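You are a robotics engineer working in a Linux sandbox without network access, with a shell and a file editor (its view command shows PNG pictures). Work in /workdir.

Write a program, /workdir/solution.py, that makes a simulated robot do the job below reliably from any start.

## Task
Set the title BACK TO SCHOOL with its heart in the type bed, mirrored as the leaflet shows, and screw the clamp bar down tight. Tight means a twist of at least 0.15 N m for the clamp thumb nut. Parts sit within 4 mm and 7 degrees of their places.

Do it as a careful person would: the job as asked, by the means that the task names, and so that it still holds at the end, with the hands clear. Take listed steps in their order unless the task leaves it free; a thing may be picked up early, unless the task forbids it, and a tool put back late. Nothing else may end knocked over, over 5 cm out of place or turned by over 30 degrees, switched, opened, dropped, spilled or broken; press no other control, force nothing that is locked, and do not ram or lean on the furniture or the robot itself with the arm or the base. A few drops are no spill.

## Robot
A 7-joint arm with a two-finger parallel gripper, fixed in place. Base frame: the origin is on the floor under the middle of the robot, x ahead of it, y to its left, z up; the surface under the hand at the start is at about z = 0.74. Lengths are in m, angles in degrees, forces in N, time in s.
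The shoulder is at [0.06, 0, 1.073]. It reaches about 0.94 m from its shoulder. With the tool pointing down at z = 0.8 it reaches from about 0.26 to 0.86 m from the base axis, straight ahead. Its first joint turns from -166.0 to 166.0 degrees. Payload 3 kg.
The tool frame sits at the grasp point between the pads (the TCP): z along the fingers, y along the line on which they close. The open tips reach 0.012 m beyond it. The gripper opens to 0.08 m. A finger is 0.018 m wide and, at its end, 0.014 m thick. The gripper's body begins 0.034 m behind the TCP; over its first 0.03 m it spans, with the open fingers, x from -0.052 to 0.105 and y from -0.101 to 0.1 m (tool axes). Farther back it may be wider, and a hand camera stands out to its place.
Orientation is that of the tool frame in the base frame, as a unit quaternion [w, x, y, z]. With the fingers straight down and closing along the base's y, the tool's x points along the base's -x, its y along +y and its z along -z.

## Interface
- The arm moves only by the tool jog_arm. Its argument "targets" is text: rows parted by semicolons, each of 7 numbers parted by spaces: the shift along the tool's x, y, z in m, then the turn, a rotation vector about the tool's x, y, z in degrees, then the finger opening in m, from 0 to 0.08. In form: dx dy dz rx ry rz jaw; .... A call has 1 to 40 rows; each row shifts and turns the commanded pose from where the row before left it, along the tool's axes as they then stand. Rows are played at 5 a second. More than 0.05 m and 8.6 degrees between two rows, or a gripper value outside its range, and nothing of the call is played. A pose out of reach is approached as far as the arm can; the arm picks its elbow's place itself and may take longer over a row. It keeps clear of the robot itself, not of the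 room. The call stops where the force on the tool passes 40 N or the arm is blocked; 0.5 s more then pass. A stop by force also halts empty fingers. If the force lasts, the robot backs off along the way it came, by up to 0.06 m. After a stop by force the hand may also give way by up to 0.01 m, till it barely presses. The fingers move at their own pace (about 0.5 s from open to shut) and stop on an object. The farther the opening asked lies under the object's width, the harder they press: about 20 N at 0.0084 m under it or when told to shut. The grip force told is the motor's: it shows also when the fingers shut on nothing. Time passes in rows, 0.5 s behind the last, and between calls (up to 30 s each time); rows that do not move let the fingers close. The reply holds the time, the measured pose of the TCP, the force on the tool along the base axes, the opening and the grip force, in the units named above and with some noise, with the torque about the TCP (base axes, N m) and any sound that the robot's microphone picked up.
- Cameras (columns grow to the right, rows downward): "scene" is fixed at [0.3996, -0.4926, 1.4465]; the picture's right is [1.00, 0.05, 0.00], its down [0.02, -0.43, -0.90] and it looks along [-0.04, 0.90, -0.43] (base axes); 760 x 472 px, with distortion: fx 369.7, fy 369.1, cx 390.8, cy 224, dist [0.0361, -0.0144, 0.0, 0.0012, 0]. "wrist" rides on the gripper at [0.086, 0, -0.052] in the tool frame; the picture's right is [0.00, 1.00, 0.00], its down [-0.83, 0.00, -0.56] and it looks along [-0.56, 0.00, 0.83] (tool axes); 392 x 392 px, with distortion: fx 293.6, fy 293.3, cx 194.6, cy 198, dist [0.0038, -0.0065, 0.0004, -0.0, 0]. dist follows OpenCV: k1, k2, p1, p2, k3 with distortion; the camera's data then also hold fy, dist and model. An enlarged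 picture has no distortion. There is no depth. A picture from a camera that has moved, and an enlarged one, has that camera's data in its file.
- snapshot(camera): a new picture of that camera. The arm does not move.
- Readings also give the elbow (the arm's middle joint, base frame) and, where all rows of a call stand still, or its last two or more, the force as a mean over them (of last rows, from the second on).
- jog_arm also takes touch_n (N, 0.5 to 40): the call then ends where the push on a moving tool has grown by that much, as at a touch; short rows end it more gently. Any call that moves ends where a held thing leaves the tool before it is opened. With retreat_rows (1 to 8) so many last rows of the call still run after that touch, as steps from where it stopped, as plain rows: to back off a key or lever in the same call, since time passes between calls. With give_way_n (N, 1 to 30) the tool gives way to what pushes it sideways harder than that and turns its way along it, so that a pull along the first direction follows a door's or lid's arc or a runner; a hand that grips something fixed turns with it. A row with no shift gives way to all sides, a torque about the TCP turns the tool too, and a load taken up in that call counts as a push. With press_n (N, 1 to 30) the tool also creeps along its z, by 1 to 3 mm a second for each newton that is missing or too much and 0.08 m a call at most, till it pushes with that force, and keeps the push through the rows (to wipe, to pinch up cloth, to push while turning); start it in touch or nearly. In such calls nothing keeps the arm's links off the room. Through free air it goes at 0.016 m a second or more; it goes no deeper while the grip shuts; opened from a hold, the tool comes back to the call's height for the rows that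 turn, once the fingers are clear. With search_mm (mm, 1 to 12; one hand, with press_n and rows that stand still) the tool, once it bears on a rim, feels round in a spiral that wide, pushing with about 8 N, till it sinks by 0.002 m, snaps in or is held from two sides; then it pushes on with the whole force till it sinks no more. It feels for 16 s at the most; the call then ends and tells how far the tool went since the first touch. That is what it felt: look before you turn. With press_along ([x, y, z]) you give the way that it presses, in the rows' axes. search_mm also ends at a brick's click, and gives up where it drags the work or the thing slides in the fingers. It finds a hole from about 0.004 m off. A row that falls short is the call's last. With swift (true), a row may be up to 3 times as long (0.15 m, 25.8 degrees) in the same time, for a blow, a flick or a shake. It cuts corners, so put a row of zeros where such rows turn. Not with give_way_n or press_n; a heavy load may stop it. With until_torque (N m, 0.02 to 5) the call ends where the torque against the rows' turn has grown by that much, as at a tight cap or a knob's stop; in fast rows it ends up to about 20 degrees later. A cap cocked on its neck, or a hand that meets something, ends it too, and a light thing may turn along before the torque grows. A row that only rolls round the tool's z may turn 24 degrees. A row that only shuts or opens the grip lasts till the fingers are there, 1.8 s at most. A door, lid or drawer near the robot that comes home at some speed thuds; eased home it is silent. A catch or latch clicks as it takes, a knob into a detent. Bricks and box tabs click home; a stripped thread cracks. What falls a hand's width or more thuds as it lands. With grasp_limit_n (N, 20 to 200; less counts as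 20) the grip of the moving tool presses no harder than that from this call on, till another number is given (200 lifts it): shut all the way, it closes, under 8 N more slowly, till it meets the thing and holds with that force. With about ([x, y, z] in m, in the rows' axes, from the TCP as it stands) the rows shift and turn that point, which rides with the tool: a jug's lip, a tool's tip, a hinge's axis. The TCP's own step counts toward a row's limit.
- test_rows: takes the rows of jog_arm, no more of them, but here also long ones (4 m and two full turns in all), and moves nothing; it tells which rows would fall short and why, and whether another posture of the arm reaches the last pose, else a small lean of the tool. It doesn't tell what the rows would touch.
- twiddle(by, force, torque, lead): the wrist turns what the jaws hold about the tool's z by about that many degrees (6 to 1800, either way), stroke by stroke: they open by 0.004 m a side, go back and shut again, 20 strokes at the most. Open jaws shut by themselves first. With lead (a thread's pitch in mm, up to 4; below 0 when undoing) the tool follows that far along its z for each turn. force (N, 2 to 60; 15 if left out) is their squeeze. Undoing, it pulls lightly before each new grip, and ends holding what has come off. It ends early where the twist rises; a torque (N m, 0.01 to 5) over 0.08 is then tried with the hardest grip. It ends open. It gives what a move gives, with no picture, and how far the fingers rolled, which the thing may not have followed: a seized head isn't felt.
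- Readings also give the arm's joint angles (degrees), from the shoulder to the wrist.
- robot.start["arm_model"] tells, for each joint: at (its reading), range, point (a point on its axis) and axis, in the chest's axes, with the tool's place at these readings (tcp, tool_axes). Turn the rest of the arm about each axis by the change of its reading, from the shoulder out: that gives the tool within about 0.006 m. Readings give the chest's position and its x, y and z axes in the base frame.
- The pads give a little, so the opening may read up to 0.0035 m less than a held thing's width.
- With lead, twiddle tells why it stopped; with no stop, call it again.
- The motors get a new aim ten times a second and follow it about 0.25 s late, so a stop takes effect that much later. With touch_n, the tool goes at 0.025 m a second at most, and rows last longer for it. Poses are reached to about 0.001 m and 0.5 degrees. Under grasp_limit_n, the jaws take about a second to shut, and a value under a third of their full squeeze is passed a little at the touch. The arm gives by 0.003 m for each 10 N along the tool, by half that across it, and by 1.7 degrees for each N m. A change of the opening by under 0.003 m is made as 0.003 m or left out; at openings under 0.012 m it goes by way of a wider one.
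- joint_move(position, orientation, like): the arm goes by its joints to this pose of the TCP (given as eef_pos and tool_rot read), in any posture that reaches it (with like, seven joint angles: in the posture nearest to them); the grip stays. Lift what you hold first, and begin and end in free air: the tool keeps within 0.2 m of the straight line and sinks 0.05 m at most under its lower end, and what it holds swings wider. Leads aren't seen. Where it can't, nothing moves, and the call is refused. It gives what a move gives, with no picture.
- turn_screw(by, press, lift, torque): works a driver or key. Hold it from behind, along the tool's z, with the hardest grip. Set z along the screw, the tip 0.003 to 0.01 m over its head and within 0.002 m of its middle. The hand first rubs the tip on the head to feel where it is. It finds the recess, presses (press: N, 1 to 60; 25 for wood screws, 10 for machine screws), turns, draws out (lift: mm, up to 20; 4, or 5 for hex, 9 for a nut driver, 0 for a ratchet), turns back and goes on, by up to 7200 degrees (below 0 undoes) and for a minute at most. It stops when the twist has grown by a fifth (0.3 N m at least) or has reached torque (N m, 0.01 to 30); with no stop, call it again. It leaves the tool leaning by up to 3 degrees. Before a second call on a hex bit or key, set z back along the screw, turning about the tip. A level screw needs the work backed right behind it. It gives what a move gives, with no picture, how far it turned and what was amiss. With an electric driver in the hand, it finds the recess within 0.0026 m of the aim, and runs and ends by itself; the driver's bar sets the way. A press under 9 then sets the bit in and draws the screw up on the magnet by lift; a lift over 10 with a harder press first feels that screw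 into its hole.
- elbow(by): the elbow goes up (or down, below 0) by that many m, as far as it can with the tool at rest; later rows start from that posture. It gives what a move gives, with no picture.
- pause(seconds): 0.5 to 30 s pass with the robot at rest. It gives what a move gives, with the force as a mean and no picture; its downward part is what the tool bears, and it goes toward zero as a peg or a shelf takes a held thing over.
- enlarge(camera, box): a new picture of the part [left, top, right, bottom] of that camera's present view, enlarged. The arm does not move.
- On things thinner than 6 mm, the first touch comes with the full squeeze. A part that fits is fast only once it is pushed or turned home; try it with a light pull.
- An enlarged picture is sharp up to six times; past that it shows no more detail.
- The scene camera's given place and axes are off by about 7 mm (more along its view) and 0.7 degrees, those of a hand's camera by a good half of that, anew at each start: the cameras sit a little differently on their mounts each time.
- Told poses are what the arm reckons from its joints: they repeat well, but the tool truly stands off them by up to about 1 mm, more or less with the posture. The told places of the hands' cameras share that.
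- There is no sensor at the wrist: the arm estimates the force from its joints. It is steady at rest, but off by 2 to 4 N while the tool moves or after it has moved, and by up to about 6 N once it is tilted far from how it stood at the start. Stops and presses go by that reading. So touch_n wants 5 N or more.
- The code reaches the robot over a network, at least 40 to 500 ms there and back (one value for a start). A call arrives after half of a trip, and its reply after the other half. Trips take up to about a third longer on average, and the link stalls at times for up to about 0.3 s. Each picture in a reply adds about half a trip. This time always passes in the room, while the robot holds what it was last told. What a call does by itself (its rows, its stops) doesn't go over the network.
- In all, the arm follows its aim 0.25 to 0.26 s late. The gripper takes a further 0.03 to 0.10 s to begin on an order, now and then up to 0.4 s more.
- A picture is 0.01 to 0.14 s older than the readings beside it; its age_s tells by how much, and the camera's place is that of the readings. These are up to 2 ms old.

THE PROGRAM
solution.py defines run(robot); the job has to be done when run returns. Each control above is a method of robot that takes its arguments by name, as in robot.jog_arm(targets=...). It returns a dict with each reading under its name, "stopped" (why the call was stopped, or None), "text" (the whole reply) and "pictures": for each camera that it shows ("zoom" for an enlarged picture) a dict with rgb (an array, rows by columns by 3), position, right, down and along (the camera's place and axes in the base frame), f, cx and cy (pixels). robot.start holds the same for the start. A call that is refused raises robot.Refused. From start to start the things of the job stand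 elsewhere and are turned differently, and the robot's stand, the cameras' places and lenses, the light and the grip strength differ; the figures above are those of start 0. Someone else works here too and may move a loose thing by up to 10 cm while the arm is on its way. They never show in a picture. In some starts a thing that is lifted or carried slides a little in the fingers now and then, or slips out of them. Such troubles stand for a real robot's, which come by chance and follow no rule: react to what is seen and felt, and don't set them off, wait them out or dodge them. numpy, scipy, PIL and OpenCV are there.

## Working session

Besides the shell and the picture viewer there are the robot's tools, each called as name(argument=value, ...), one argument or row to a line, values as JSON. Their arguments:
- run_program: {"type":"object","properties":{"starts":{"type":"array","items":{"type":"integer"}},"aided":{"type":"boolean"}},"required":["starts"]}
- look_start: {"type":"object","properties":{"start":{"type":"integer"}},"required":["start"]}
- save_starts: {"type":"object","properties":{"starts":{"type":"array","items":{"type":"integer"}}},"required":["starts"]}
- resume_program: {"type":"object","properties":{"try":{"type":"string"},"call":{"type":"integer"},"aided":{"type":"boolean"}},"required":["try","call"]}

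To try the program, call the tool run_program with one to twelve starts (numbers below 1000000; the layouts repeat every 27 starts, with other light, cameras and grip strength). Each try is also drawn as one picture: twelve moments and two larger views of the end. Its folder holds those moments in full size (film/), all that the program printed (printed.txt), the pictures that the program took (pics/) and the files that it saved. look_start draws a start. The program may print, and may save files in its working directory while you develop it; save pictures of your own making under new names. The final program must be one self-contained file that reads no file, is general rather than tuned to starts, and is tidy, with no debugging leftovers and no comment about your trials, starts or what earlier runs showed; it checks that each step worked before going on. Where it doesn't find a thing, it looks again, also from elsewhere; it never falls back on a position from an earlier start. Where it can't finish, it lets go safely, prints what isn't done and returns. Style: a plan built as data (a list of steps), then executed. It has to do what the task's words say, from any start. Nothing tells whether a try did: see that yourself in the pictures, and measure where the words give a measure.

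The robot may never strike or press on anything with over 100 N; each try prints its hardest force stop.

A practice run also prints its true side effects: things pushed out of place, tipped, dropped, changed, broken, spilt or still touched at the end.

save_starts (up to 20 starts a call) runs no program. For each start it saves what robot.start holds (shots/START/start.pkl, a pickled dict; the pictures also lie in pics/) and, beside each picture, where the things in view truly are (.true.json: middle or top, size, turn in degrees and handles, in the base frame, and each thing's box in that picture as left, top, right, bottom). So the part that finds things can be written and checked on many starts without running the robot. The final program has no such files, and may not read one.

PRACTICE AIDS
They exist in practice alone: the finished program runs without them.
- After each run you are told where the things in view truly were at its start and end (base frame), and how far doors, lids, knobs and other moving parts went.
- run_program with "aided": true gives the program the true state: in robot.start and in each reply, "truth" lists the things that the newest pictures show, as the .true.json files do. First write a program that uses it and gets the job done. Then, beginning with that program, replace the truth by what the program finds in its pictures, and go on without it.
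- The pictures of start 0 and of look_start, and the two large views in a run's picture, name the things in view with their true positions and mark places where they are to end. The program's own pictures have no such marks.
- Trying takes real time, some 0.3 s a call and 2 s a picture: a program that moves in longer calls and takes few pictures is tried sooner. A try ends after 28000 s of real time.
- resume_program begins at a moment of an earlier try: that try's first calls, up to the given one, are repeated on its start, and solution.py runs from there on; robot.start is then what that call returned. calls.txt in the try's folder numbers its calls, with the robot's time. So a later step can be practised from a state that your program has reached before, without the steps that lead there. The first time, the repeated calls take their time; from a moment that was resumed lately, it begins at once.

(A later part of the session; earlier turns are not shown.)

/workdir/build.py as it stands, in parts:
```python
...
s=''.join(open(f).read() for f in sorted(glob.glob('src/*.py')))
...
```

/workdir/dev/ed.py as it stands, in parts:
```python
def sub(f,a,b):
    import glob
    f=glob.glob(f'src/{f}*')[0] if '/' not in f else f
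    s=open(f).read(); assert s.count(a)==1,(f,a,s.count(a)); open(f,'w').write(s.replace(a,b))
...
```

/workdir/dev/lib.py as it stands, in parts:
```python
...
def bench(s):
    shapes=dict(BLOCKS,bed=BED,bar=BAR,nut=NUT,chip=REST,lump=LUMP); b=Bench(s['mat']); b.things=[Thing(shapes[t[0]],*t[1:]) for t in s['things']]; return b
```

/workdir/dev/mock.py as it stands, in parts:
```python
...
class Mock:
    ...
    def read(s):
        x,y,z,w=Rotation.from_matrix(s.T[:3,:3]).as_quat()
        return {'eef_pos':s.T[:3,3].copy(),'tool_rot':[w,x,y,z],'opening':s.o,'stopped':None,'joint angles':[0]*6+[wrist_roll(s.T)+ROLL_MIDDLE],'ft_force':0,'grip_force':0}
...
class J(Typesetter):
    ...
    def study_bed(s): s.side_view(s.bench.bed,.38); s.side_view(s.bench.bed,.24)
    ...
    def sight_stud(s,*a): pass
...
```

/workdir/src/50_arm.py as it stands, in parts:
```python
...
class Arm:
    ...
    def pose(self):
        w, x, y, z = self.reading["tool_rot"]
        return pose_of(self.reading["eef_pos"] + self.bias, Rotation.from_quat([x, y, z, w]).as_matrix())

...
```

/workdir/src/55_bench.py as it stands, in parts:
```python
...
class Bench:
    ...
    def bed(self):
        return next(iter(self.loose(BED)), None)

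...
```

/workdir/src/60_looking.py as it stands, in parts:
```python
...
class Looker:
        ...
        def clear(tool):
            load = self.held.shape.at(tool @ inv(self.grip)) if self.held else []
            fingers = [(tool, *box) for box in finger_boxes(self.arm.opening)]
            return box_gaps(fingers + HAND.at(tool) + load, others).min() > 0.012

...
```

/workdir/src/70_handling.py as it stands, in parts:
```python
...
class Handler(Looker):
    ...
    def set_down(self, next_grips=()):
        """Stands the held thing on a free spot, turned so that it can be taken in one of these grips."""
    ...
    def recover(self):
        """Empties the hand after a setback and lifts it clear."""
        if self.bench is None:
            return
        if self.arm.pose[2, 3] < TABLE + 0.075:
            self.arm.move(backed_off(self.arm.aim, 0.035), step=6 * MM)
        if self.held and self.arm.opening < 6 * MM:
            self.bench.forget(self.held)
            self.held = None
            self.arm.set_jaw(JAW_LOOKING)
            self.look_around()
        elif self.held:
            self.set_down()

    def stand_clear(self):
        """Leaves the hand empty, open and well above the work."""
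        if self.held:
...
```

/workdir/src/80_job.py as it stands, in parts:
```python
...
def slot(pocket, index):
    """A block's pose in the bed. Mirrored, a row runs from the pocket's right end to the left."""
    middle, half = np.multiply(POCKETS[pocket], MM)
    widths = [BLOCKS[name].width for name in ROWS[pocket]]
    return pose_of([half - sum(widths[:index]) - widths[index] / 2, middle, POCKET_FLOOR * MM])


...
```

```bash
cd /workdir && cat src/60_looking.py src/50_arm.py
```

```text
# --------------------------------------------------------------------------------------
# Looking for things
# --------------------------------------------------------------------------------------


class Looker:
    """Takes the hand camera around the bench and keeps track of what it finds."""

    def __init__(self, robot):
        self.robot, self.arm = robot, Arm(robot)
        self.bench = None
        self.held, self.grip = None, None  # what the fingers hold, and the tool's pose in its frame
        self.surveys = 0

    def way_to(self, goal, *beyond):
        """The lowest route to a pose that is clear and within reach, with the poses beyond it; or None."""
        others = self.bench.fixtures() + self.bench.boxes([self.held])

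        def clear(tool):
            load = self.held.shape.at(tool @ inv(self.grip)) if self.held else []
            fingers = [(tool, *box) for box in finger_boxes(self.arm.opening)]
            return box_gaps(fingers + HAND.at(tool) + load, others).min() > 0.012

        for height in TABLE + np.array([0.08, 0.13, 0.2, 0.3]):
            route = self.arm.route(goal, height)
            if all(clear(between(a, b, share)) for a, b in zip(route, route[1:-1]) for share in (0.25, 0.5, 0.75, 1)):
                return route if self.arm.reaches(route + list(beyond)) else None
        return None

    def go(self, *goals, **options):
        stopped = self.arm.move(*goals, **{"step": 0.025 if self.held else 0.04, "rest": 2, **options})
        if stopped:
            raise Setback(f"the arm was stopped ({stopped})")

    def travel(self, *choices):
        """Goes to the first of these poses that there is a way to."""
        for goal in filter(within_reach, choices):
            route = self.way_to(goal)
            if route:
                return self.go(*route)
        raise Setback("the hand finds no clear way")

    def face(self, target, distance, yaw, slant):
        self.travel(*(viewpoint(target, distance, yaw + swivel, slant + more)
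                      for swivel in (0, wrap(bearing(target) - yaw)) for more in (0, 8, 16, 24)))

    def calibrate(self):
        """Finds how the hand camera sits on its mount from where it sees the fingertips."""
        self.arm.set_jaw(0.05)
        opening = self.arm.opening
        views = [self.arm.look(apply(self.arm.pose, [0, side * (opening / 2 + 0.008), -0.002]), 0.023)
                 for side in (-1, 1)]
        for view in views:
            view.pose, view.screens = CAMERA_MOUNT, []
        guesses = [pose_of(np.multiply(shift, MM)) for shift in itertools.product(range(-9, 10, 4), repeat=3)]
        pose, support = best_fit(views, Fingers(opening), guesses, (4, 4, 4, 0.4, 0.4, 0.4),
                                 (2, 1.2, 0.7, 0.4, 0.2, 0.1))
        note("calib", md(pose), support)  # DEV
        if support < 0.65:
            self.go(shifted(self.arm.aim, [0.03, 0, 0.03]))
            raise Setback("the fingertips do not stand out in the hand camera's picture")
        self.arm.correction = inv(pose @ CAMERA_MOUNT) @ CAMERA_MOUNT

    def locate_mat(self):
        height, width = self.robot.start["pictures"]["scene"]["rgb"].shape[:2]
        mat = find_mat(View(self.robot.enlarge(camera="scene", box=[0, 0, width, height])["pictures"]["zoom"]))
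        if mat is None:
            self.go(shifted(self.arm.aim, 0.08 * Z))
            raise Setback("the cutting mat is not in sight")
        self.bench = Bench(mat)
        views = []
        for x in sorted((-0.22, 0.22), key=lambda x: norm(apply(mat, x * X) - self.arm.pose[:3, 3])):
            self.face(apply(mat, [x, -0.08, 0]), 0.42, heading(mat[:3, 1]), 12)
            views.append(self.arm.look())
        mat, support = fit_edges(views, MAT, mat, (20, 20, 0.01, 0.001, 0.001, 3), (20, 12, 6, 3, 1.5))
        note("mat", md(inv(self.bench.mat) @ mat), support)  # DEV
        if support < 0.5:
            raise Setback("the hand camera does not find the mat's edges")
        self.bench.mat = mat
        self.arm.cast += np.median(np.concatenate([view.warmth[view.teal] for view in views])) + 0.04

    def survey(self):
        """Looks over the whole work area, each time from somewhat different places."""
        bench = self.bench
        bench.things = [thing for thing in bench.things if thing.placed or thing in (self.held, bench.bed)]
        aside = 0.04 * np.sin(2.0 * self.surveys)
        self.surveys += 1
        side = np.sign(apply(inv(bench.mat), self.arm.pose[:3, 3])[0])
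        views = []
        for x, y in ((1, -0.22), (0, -0.22), (-1, -0.22), (-1, 0.05), (0, 0.05), (1, 0.05)):
            target = apply(bench.mat, [0.3 * side * x + aside, y + aside / 2, 0])
            self.face(target, 0.38, heading(bench.mat[:3, 1]) + 500 * aside, 10 + 10 * (y > 0))
            views.append(self.glance())
        self.find_bed(views)
        self.find_bar(views)

    def find_bed(self, views):
        """Looks for the bed where it was and anywhere else in these views."""
        bench, bed = self.bench, self.bench.bed
        guesses = [bench.laid_flat(BED, guess @ way) for guess in steel_places(views, BED, bench.mat, bench.fixtures())
                   for way in (np.eye(4), HALF_TURN)] + [thing.pose for thing in bench.loose(BED)]
        if any(thing.placed for thing in bench.things):
            guesses = [guess for guess in guesses if guess[:3, 0] @ bed.pose[:3, 0] > 0]
        fits = [fit_steel([view.behind(bench.bed_load(guess)) for view in views], BED, guess, ROUGH_FIT)
                for guess in guesses]
        best = max(fits, key=lambda fit: fit.match, default=None)
        note("steel", [round(f.match, 2) for f in fits], best)  # DEV
        if best and best.match > 0.45 and not bed:
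            bench.things.append(best)
        elif best and best.match > 0.45 and np.abs(best.corners - bed.corners).max() > 5 * MM:
            bench.move_bed(best.pose)

    def find_bar(self, views):
        """Looks for the bar anywhere in these views, unless it is known where it is."""
        bench = self.bench
        if any(thing.shape is BAR for thing in bench.things):
            return
        skip = bench.fixtures() + [box for bed in bench.loose(BED) for box in BED.at(bed.pose, 3 * MM)]
        fits = [fit_steel(views, BAR, guess, ROUGH_FIT) for guess in steel_places(views, BAR, bench.mat, skip)]
        best = max(fits, key=lambda fit: fit.match, default=None)
        note("steel", [round(f.match, 2) for f in fits], best)  # DEV
        if best and best.match > FAIR_MATCH:
            bench.things.append(bench.ground(best, best.middle + Z))

    def side_view(self, thing, distance):
        """Looks at the whole of the bed or the bar from its long side."""
        outward = bearing(thing.middle) + 20
        self.face(thing.middle, distance, outward + wrap(heading(thing.pose[:3, 1]) - outward, 180), 25)
        return self.glance()

    def look(self, points=None, margin=0.0):
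        view = self.arm.look(points, margin)
        return view.behind(self.held.shape.at(view.tool @ inv(self.grip), 2 * MM)) if self.held else view

    def glance(self):
        """Takes in the whole view, and brings what is known of the small things up to date."""
        view = self.look()
        self.forget_missing(view)
        self.name_new(view)
        return view

    def forget_missing(self, view):
        bench = self.bench
        for thing in list(bench.things):
            if thing.placed or thing is self.held or thing.shape in (BED, BAR, REST):
                continue
            plain = view.shows(thing.corners).all() and view.behind(bench.boxes([thing])).shows(thing.middle)[0]
            if plain and view.warm[view.outline(thing.boxes)].mean() < 0.25:
                note("gone", thing)  # DEV
                bench.forget(thing)

    def name_new(self, view):
        """Enters what stands at each red, brass or wooden patch (of so many square mm) that nothing known explains."""
        bench = self.bench
        wood = view.wood & ~view.outline(bench.mat_rim())
        for mask, least in ((view.red, 12), (view.brass, 80), (wood, 60)):
            for blob in blobs(mask & ~view.outline(view.screens), 4):
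                seed = view.onto_plane(blob.mean(0), (TABLE + 0.018) * Z)
                pixel = view.scale(seed) * MM
                if len(blob) < least * pixel**2 or not self.in_plain_sight(view, seed):
                    continue
                fresh = view.warm & ~view.outline(bench.boxes([self.held, bench.bed, *bench.loose(REST)], 4 * MM))
                if fresh[blob[:, 1], blob[:, 0]].mean() < 0.5:
                    continue
                near = np.argwhere(fresh)[:, ::-1]
                near = near[norm(near - blob.mean(0), axis=1) < 22 * pixel]
                small = mask is wood and len(near) < 330 * pixel**2
                ground = bench.floor(view.onto_plane(near.mean(0), bench.floor(seed) + (4 if small else 10) * MM * Z))
                if not small and self.in_plain_sight(view, ground + 12 * MM * Z):
                    self.add(self.identify(ground))
                elif small and ground[2] > TABLE:
                    self.add(Thing(REST, pose_of(ground, bench.mat[:3, :3])))

    def in_plain_sight(self, view, point):
        around = np.vstack([along_circle(point + rise * MM * Z, 18 * MM, 8)[0] for rise in (-8, 8)])
        return (self.bench.in_work_area(point) and view.scale(point) > 500 and unit(view.eye - point)[2] > 0.5
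                and view.shows(around).all() and view.behind(self.bench.fixtures()).shows(point)[0])

    def close_up(self, point, thing=None):
        """An enlarged picture of what stands at a point, with the blocks and nuts around it screened off."""
        around = [other for other in self.bench.things if isinstance(other.shape, (Block, Nut))
                  and other not in (thing, self.held) and norm(other.middle - point) > 0.013]
        return self.look(point, 0.032).behind([box for other in around for box in other.boxes])

    def identify(self, ground):
        view = self.close_up(ground + 0.012 * Z)
        over = view.outline(LUMP.at(pose_of(ground))) & ~view.outline(view.screens)
        if view.brass[over].sum() > 80 * (view.scale(ground) * MM) ** 2 > 2 * view.red[over].sum():
            thing = recognise_nut(view, ground)
        else:
            thing = recognise_block(view, ground, BLOCKS.values())
        note("identify", thing)  # DEV
        if thing.match > FAIR_MATCH and norm(thing.middle - ground) < 0.04:
            return self.bench.ground(thing, view.eye)
        return Thing(LUMP, pose_of(ground), 0.0, legible=False)

    def add(self, new):
        """Enters a thing in place of what was thought to stand there."""
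        same = [thing for thing in self.bench.standing_with(new) if thing is not self.held]
        if not any(thing.placed for thing in same) and not (same and new.shape is REST):
            self.bench.forget(*same)
            self.bench.things.append(new)

    def examine(self, thing, side_views):
        """Measures a thing from close by, and the bar in side views as well; tells whether it is still there."""
        wide = self.glance()
        if thing not in self.bench.things:
            return False
        if thing.shape is BAR:
            views = [view.behind(self.bench.boxes([thing, self.bench.bed])) for view in side_views + [wide]]
            seen = max((fit_steel(views, BAR, shifted(thing.pose, rise * MM * Z), ROUGH_FIT + FINE_FIT)
                        for rise in (-6, 0, 6)), key=lambda fit: fit.match)
        else:
            view, ground = self.close_up(thing.middle, thing), self.bench.floor(thing.middle)
            if thing.shape is NUT:
                seen = max(fit_nut(view, thing.pose), recognise_nut(view, ground), key=lambda fit: fit.match)
            else:
                seen = polish(view, fit_block(view, thing.shape, thing.pose))
                if seen.match < GOOD_MATCH or not thing.legible:
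                    seen = max(seen, recognise_block(view, ground, BLOCKS.values()), key=lambda fit: fit.match)
                seen = reread(view, seen)
        note("examine", seen, md(inv(thing.pose) @ seen.pose))  # DEV
        if seen.match < FAIR_MATCH:
            self.bench.forget(thing)
            return False
        thing.shape, thing.pose, thing.legible = seen.shape, levelled(seen.pose, 1.2), seen.legible
        if thing.shape in (BAR, NUT):
            self.bench.ground(thing, wide.eye, 3 * MM)
        if thing.shape is not BAR:
            self.find_rests(view, thing)
        return True

    def find_rests(self, view, thing):
        """Enters the wooden rests that stand so near a thing that only a close-up tells them from it."""
        bench = self.bench
        known = view.outline(bench.boxes([thing], 4 * MM) + view.screens + bench.mat_rim()).astype(np.uint8)
        cv2.fillConvexPoly(known, cv2.convexHull(view.project(thing.corners).astype(np.int32)), 1)
        pixel = view.scale(thing.middle) * MM
        warm = ((view.wood | view.red) & (view.redness > 0.05) & (known == 0)).astype(np.uint8)
        for blob in blobs(cv2.morphologyEx(warm, cv2.MORPH_OPEN, np.ones((int(2.5 * pixel) | 1,) * 2)), 25 * pixel**2):
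            ground = bench.floor(view.onto_plane(blob.mean(0), bench.floor(thing.middle) + 6 * MM * Z))
            if ground[2] > TABLE and len(blob) < 300 * pixel**2 and not view.red[blob[:, 1], blob[:, 0]].any():
                note("rest beside", thing, ground * 1000)  # DEV
                bench.things.append(Thing(REST, pose_of(ground, bench.mat[:3, :3])))

    def find(self, shape):
        """The nearest loose thing that is, or may be, of this shape; looks further afield until there is one."""
        def candidates():
            sure = [thing for thing in self.bench.loose(shape) if thing.legible]
            unread = [thing for thing in self.bench.things if isinstance(thing.shape, Block) and not thing.legible]
            return sure or (self.bench.loose(shape) or unread) * isinstance(shape, Block)

        for search in (self.look_around, self.visit_lumps, self.survey, self.visit_lumps):
            if not candidates():
                search()
        if not candidates():
            raise Setback(f"the {shape.name} is nowhere to be seen")
        return min(candidates(), key=lambda thing: norm(thing.middle - self.bench.bed.middle))

    def look_around(self):
        """Looks down, from higher up, on the place under the hand."""
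        below = self.bench.floor(self.arm.pose[:3, 3])
        self.face(below, 0.33, bearing(below), 12)
        self.find_bar([self.glance()])

    def visit_lumps(self):
        for lump in self.bench.loose(LUMP):
            self.face(lump.middle, 0.2, bearing(lump.middle) + 50, 25)
            self.bench.forget(lump)
            self.glance()


# --------------------------------------------------------------------------------------
# The arm and its camera
# --------------------------------------------------------------------------------------


class Setback(Exception):
    """A step did not work out; it may be tried again."""


def pointing_down(yaw, pitch=0.0):
    """A tool rotation whose camera looks toward the heading yaw; pitch raises the camera's side."""
    return turn(Z, yaw) @ np.diag([-1.0, 1.0, -1.0]) @ turn(Y, pitch)


def lean_and_yaw(pose):
    lean = swing(-Z, pose[:3, 2])
    return Rotation.from_matrix(lean).as_rotvec(), heading(-lean.T @ pose[:3, 0])


def bearing(point):
    return heading(point - SHOULDER)


def wrist_roll(pose):
    """About how far the last joint stands from the middle of its range at this pose."""
    return wrap(bearing(pose[:3, 3]) - lean_and_yaw(pose)[1] - ROLL_MIDDLE)


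def stretch(pose):
    """The least distance from the shoulder to the wrist at this pose."""
    way = pose[:3, 3] - WRIST_BEHIND * pose[:3, 2] - SHOULDER
    along = way @ pose[:3, 2]
    return np.hypot(along, norm(way - along * pose[:3, 2]) - WRIST_ASIDE)


def viewpoint(target, distance, yaw, slant):
    """The tool pose from which the camera looks at a point, slant degrees off the vertical."""
    rotation = pointing_down(yaw, CAMERA_SLANT - slant)
    return pose_of(target - rotation @ apply(CAMERA_MOUNT, distance * Z), rotation)


def between(a, b, share):
    twist = to_twist(inv(a) @ b)
    return a @ from_twist(share * twist)


class Arm:
    """Moves the tool to poses in the base frame and takes pictures with the hand camera."""

    def __init__(self, robot):
        self.robot = robot
        self.reading = robot.start
        self.jaw = min(JAW_OPEN, self.opening)
        self.correction = np.eye(4)  # the camera's true pose in its told one
        self.cast = 0.0  # how much warmer than usual its pictures are
        self.lens = robot.snapshot(camera="wrist")["pictures"]["wrist"]
        self.bias = View(self.lens).tool[:3, 3] - self.reading["eef_pos"]
        self.aim = self.pose

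    @property
    def pose(self):
        w, x, y, z = self.reading["tool_rot"]
        return pose_of(self.reading["eef_pos"] + self.bias, Rotation.from_quat([x, y, z, w]).as_matrix())

    @property
    def opening(self):
        return self.reading["opening"]

    def _text(self, stations):
        rows, last = [], self.aim
        for pose, jaw in stations:
            twist = to_twist(inv(last) @ pose)
            rows.append(" ".join(f"{value:.6f}" for value in (*twist[:3], *np.degrees(twist[3:]), jaw)))
            last = pose
        return "; ".join(rows)

    def play(self, stations, free=True, **options):
        """Plays (pose, opening) rows; returns why they were stopped, or None."""
        for first in range(0, len(stations), 40):
            part = stations[first:first + 40]
            self.reading = self.robot.jog_arm(targets=self._text(part), **options)
            self.aim, self.jaw = part[-1]
            if self.reading["stopped"] or "press_n" in options:
                self.aim = self.pose
                return self.reading["stopped"]
        if free:
            self.aim = between(self.aim, self.pose, 0.35)
        return None

    def move(self, *goals, jaw=None, step=0.04, rest=1, **options):
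        """Goes through the goals in straight lines."""
        jaw = self.jaw if jaw is None else float(np.clip(jaw, 0, JAW_OPEN))
        poses = [self.aim]
        for goal in goals:
            last = poses[-1]
            twist = to_twist(inv(last) @ goal)
            count = int(max(norm(twist[:3]) / step, np.degrees(norm(twist[3:])) / 8.4)) + 1
            poses += [between(last, goal, (k + 1) / count) for k in range(count)]
        return self.play([(pose, jaw) for pose in poses[1:] + [poses[-1]] * rest], **options)

    def set_jaw(self, opening, **options):
        self.move(jaw=opening, rest=3, free=False, **options)

    def strokes(self, middle, count, opening):
        """Turns what stands between the fingers clockwise, stroke by stroke, about a tool pose."""
        def roll(jaw, *angles):
            return [(middle @ pose_of(rotation=turn(Z, angle)), jaw) for angle in angles]

        end, part = STROKE / 2, STROKE / 6
        stroke = roll(0, -end, -part, part, end, end) + roll(opening, end, part, -part, -end, -end)
        return self.move(stroke[0][0], jaw=opening, free=False) or self.play(stroke * count, free=False)

    def twist(self, torque):
        """Turns what stands between the fingers on a little; tells whether it resisted with this torque."""
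        self.reading = self.robot.twiddle(by=40, force=60, torque=torque, lead=THREAD_PITCH)
        self.aim, self.jaw = self.pose, self.opening
        return "torque" in (self.reading["stopped"] or "")

    def route(self, goal, height, start=None):
        """Waypoints up to a height, across, and down to the goal, keeping the last joint in range."""
        if start is None:
            start = self.aim
            joint = self.reading["joint angles"][6] - ROLL_MIDDLE
            roll_from = joint + wrap(wrist_roll(start) - joint)
        else:
            roll_from = wrist_roll(start)
        roll_to = wrist_roll(goal)
        a, b = (np.r_[pose[:2, 3], max(pose[2, 3], height)] for pose in (start, goal))
        lean_from, lean_to = lean_and_yaw(start)[0], lean_and_yaw(goal)[0]
        count = int(max(norm(b - a) / 0.075, abs(roll_to - roll_from - wrap(bearing(b) - bearing(a))) / 23)) + 1
        waypoints = []
        for share in np.linspace(0, 1, count + 1):
            point = a + share * (b - a)
            outward = (point - SHOULDER) * [1, 1, 0]
            if 0 < share < 1:
                point = point + unit(outward) * max(0.0, NEAREST - norm(outward))
            lean = Rotation.from_rotvec(lean_from + share * (lean_to - lean_from)).as_matrix()
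            yaw = bearing(point) - ROLL_MIDDLE - (roll_from + share * (roll_to - roll_from))
            waypoints.append(pose_of(point, lean @ pointing_down(yaw)))
        return waypoints + [goal]

    def reaches(self, waypoints):
        reply = self.robot.test_rows(targets=self._text([(pose, self.jaw) for pose in waypoints]))
        return "would fall short" not in reply

    def settle(self, goal, miss, tries=14):
        """Steps aside and back until the tool happens to stop where miss(pose) is at most 1."""
        for count in range(tries):
            note("settle", count, md(inv(goal) @ self.pose), miss(self.pose))  # DEV
            if miss(self.pose) <= 1 + 0.06 * count:
                return True
            aside = turn(Z, 137 * count) @ [1.3 * MM, 0, 1.5 * MM]
            self.move(shifted(goal, aside), shifted(goal, aside), goal, rest=3)
        return miss(self.pose) <= 2

    def look(self, points=None, margin=0.0):
        """A picture by the hand camera, enlarged to what holds these points with a margin around them."""
        lens = self.lens
        size = np.array(lens["rgb"].shape[1::-1])
        low, high = np.zeros(2), size
        if points is not None:
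            local = apply(inv(self.pose @ CAMERA_MOUNT @ self.correction), np.atleast_2d(points))
            depth = np.maximum(local[:, 2:], 0.02)
            pixels = local[:, :2] / depth * lens["f"] + [lens["cx"], lens["cy"]]
            low = np.clip((pixels - margin * lens["f"] / depth).min(0), 0, size)
            high = np.clip((pixels + margin * lens["f"] / depth).max(0), 0, size)
            half = np.clip((high - low).max(), size.min() / 6, size.min()) / 2
            middle = np.clip((low + high) / 2, half, size - half)
            low, high = middle - half, middle + half
        reply = self.robot.enlarge(camera="wrist", box=[int(round(v)) for v in (*low, *high)])
        view = View(reply["pictures"]["zoom"], self.correction, self.cast)
        view.screens = [(view.tool, *box) for box in finger_boxes(self.opening)]
        self.bias = view.tool[:3, 3] - self.reading["eef_pos"]
        return view
```

```bash
cd /workdir && cat dev/mock.py && cat build.py && cat dev/ed.py
```

```text
from lib import *
import lib, traceback
class Mock:
    Refused=KeyError
    def __init__(s,T): s.T=T; s.o=.05; s.job=None; s.n=0; s.start=s.read()
    def read(s):
        x,y,z,w=Rotation.from_matrix(s.T[:3,:3]).as_quat()
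        return {'eef_pos':s.T[:3,3].copy(),'tool_rot':[w,x,y,z],'opening':s.o,'stopped':None,'joint angles':[0]*6+[wrist_roll(s.T)+ROLL_MIDDLE],'ft_force':0,'grip_force':0}
    def jog_arm(s,targets,**k):
        s.n+=1
        for r in targets.split(';'):
            v=np.array(r.split(),float); assert norm(v[:3])<=.05 and (norm(v[3:6])<=8.6 or (abs(v[5])<=24 and not v[:5].any())) and 0<=v[6]<=.08,v
            s.T=s.T@from_twist(np.r_[v[:3],np.radians(v[3:6])]); s.o=max(v[6],s.job.w)
        return s.read()
    def test_rows(s,targets): assert len(targets.split(';'))<=40; return {}
    def twiddle(s,**k): return dict(s.read(),stopped='torque')
class J(Typesetter):
    w=0
    def __init__(s,st):
        s.robot=r=Mock(st['aim']); r.job=s; a=s.arm=Arm.__new__(Arm); a.robot,a.reading,a.jaw,a.bias,a.aim=r,r.start,.05,np.zeros(3),st['aim']
        s.bench=bench(st); s.held=s.grip=None; s.set={}; s.surveys=1; s.log=[]
    def pick(s,t,g): s.w=g.pinch.width-.0006; s.log.append(t.shape.name); super().pick(t,g)
    def rake(s,t): s.log.append('RAKE'); super().rake(t)
    def release(s,g): t=super().release(g); s.w=0; t.legible=True; return t
    def glance(s): pass
    def look(s,*a): return s
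    def behind(s,b): return s
    def examine(s,*a): return True
    def measure_bed(s): return True
    def measure_grip(s): pass
    def study_bed(s): s.side_view(s.bench.bed,.38); s.side_view(s.bench.bed,.24)
    def block_in_place(s,p,i,v): t=s.set[p,i]; t.pose=s.bench.bed.pose@slot(p,i); t.placed=True; return True
    def high_bar_ends(s):
        s.k=getattr(s,'k',0)+1; s.set['bar'].placed=s.k>1; return [1]*(s.k==1)
    def nut_height(s,side):
        t=s.set['nut',side]; t.placed=True; t.h=max(0,getattr(t,'h',8)-2); t.pose=s.bench.bed.pose@s.nut_seat(side); return t.h
    def find_bar(s,v): pass
    def find_bed(s,v): pass
    def survey(s): pass
    def sight_stud(s,*a): pass
lib.fit_edges=lambda v,sh,p,*a:(p,1)
runs={}
for d in sorted(glob.glob('runs/*/states.pkl')):
    S=pickle.load(open(d,'rb'))
    if 4 in S and 'aim' in S[4]: runs[int(d.split('start')[1].split('/')[0])%27]=S[4]
for L in [int(a) for a in sys.argv[1:]] or sorted(runs):
    if L not in runs: continue
    j=J(runs[L]); t0=time.time(); bad=[]
    for st in PLAN[4:]+[STAND_CLEAR]:
        try: st.action(j,*st.arguments)
        except Setback as e:
            bad.append(str(e)); attempt(j,RECOVER)
            if st.action is Typesetter.set_block:
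                j.set[st.arguments]=Thing(BLOCKS[ROWS[st.arguments[0]][st.arguments[1]]],j.bench.bed.pose@slot(*st.arguments))
            else: break
    print(L,j.robot.n,'%ds'%(time.time()-t0),' '.join(j.log),bad,flush=True)
"""build.py [final] | [skip=a-b] [resume=RUN:STEP] [extra=file]"""
import sys,glob,pickle
o=dict(a.split('=') for a in sys.argv[1:] if '=' in a)
s=''.join(open(f).read() for f in sorted(glob.glob('src/*.py')))
if 'final' in sys.argv: s=''.join(l for l in s.splitlines(True) if not l.rstrip().endswith('# DEV'))
else:
    s+=open('dev/hook.py').read()
    s+='SKIP = %r\n'%[k for r in o.get('skip','').split(',') if r for k in range(int(r.split('-')[0]),int(r.split('-')[-1])+1)]
    r=[]
    for one in filter(None,o.get('resume','').split(',')):
        run,k=one.split(':'); d=glob.glob(f'runs/{run}')[0]; st=pickle.load(open(d+'/states.pkl','rb'))[int(k)]; r.append((int(k),pickle.dumps(st))); print(d,'call',st['call'])
    s+='RESUMES = %r\n'%(r,)
    if 'extra' in o: s+=open(o['extra']).read()
compile(s,'solution.py','exec'); open('solution.py','w').write(s); print(len(s.splitlines()),'lines')
def sub(f,a,b):
    import glob
    f=glob.glob(f'src/{f}*')[0] if '/' not in f else f
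    s=open(f).read(); assert s.count(a)==1,(f,a,s.count(a)); open(f,'w').write(s.replace(a,b))
def cut(f,a,b,new):
    """replace from the start of a up to (not including) b; b=None: to the end"""
    import glob
    f=glob.glob(f'src/{f}*')[0] if '/' not in f else f
    s=open(f).read(); assert s.count(a)==1,(f,a,s.count(a)); i=s.index(a); j=s.index(b,i+1) if b else len(s); open(f,'w').write(s[:i]+new+s[j:])
```

```bash
cd /workdir && cat > dev/e40.py <<'EOF'
exec(open('dev/ed.py').read())
sub('70','''        """Empties the hand after a setback and lifts it clear."""''','''        """Empties the hand after a setback, and looks again at what may have been the trouble."""''')
sub('70','''        elif self.held:
            self.set_down()

''','''        elif self.held:
            self.set_down()
            self.study_bed()

''')
sub('dev/mock.py','''    def sight_stud(s,*a): pass
''','''    def sight_stud(s,*a): pass
    def fit_seated(s,p,i,v): return s.bench.bed.pose@slot(p,i),1
''')
EOF
python3 dev/e40.py && timeout 550 python3 dev/mock.py 0 1 2 5 6 8 9 15 16 18 26 && python3 build.py
```

```text
0 326 7s B B A C C K heart T T O S C H H O O L RAKE bar bar nut nut nut []
1 306 7s B B A C K heart T T T O S C C H O O L L bar nut nut []
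2 274 3s B A C K heart T T O S C H O O L bar nut nut nut []
5 295 8s B B A C K heart T T T O S C H O O O L bar nut nut []
8 286 3s B A A C K heart T O S S C H O O L bar nut nut nut []
9 288 4s B A C K heart T O S C C H O O L L bar bar nut nut []
15 294 8s B B A C K heart T O S S C H H O O O L bar nut nut []
16 304 9s B A C K K heart heart T O S S C C H O O L L bar nut nut []
18 305 5s B A A C K heart T O S C H H O O L bar bar nut nut nut nut []
26 296 5s B B A C K K heart T O S C H O O L L bar bar nut nut []
2080 lines
```

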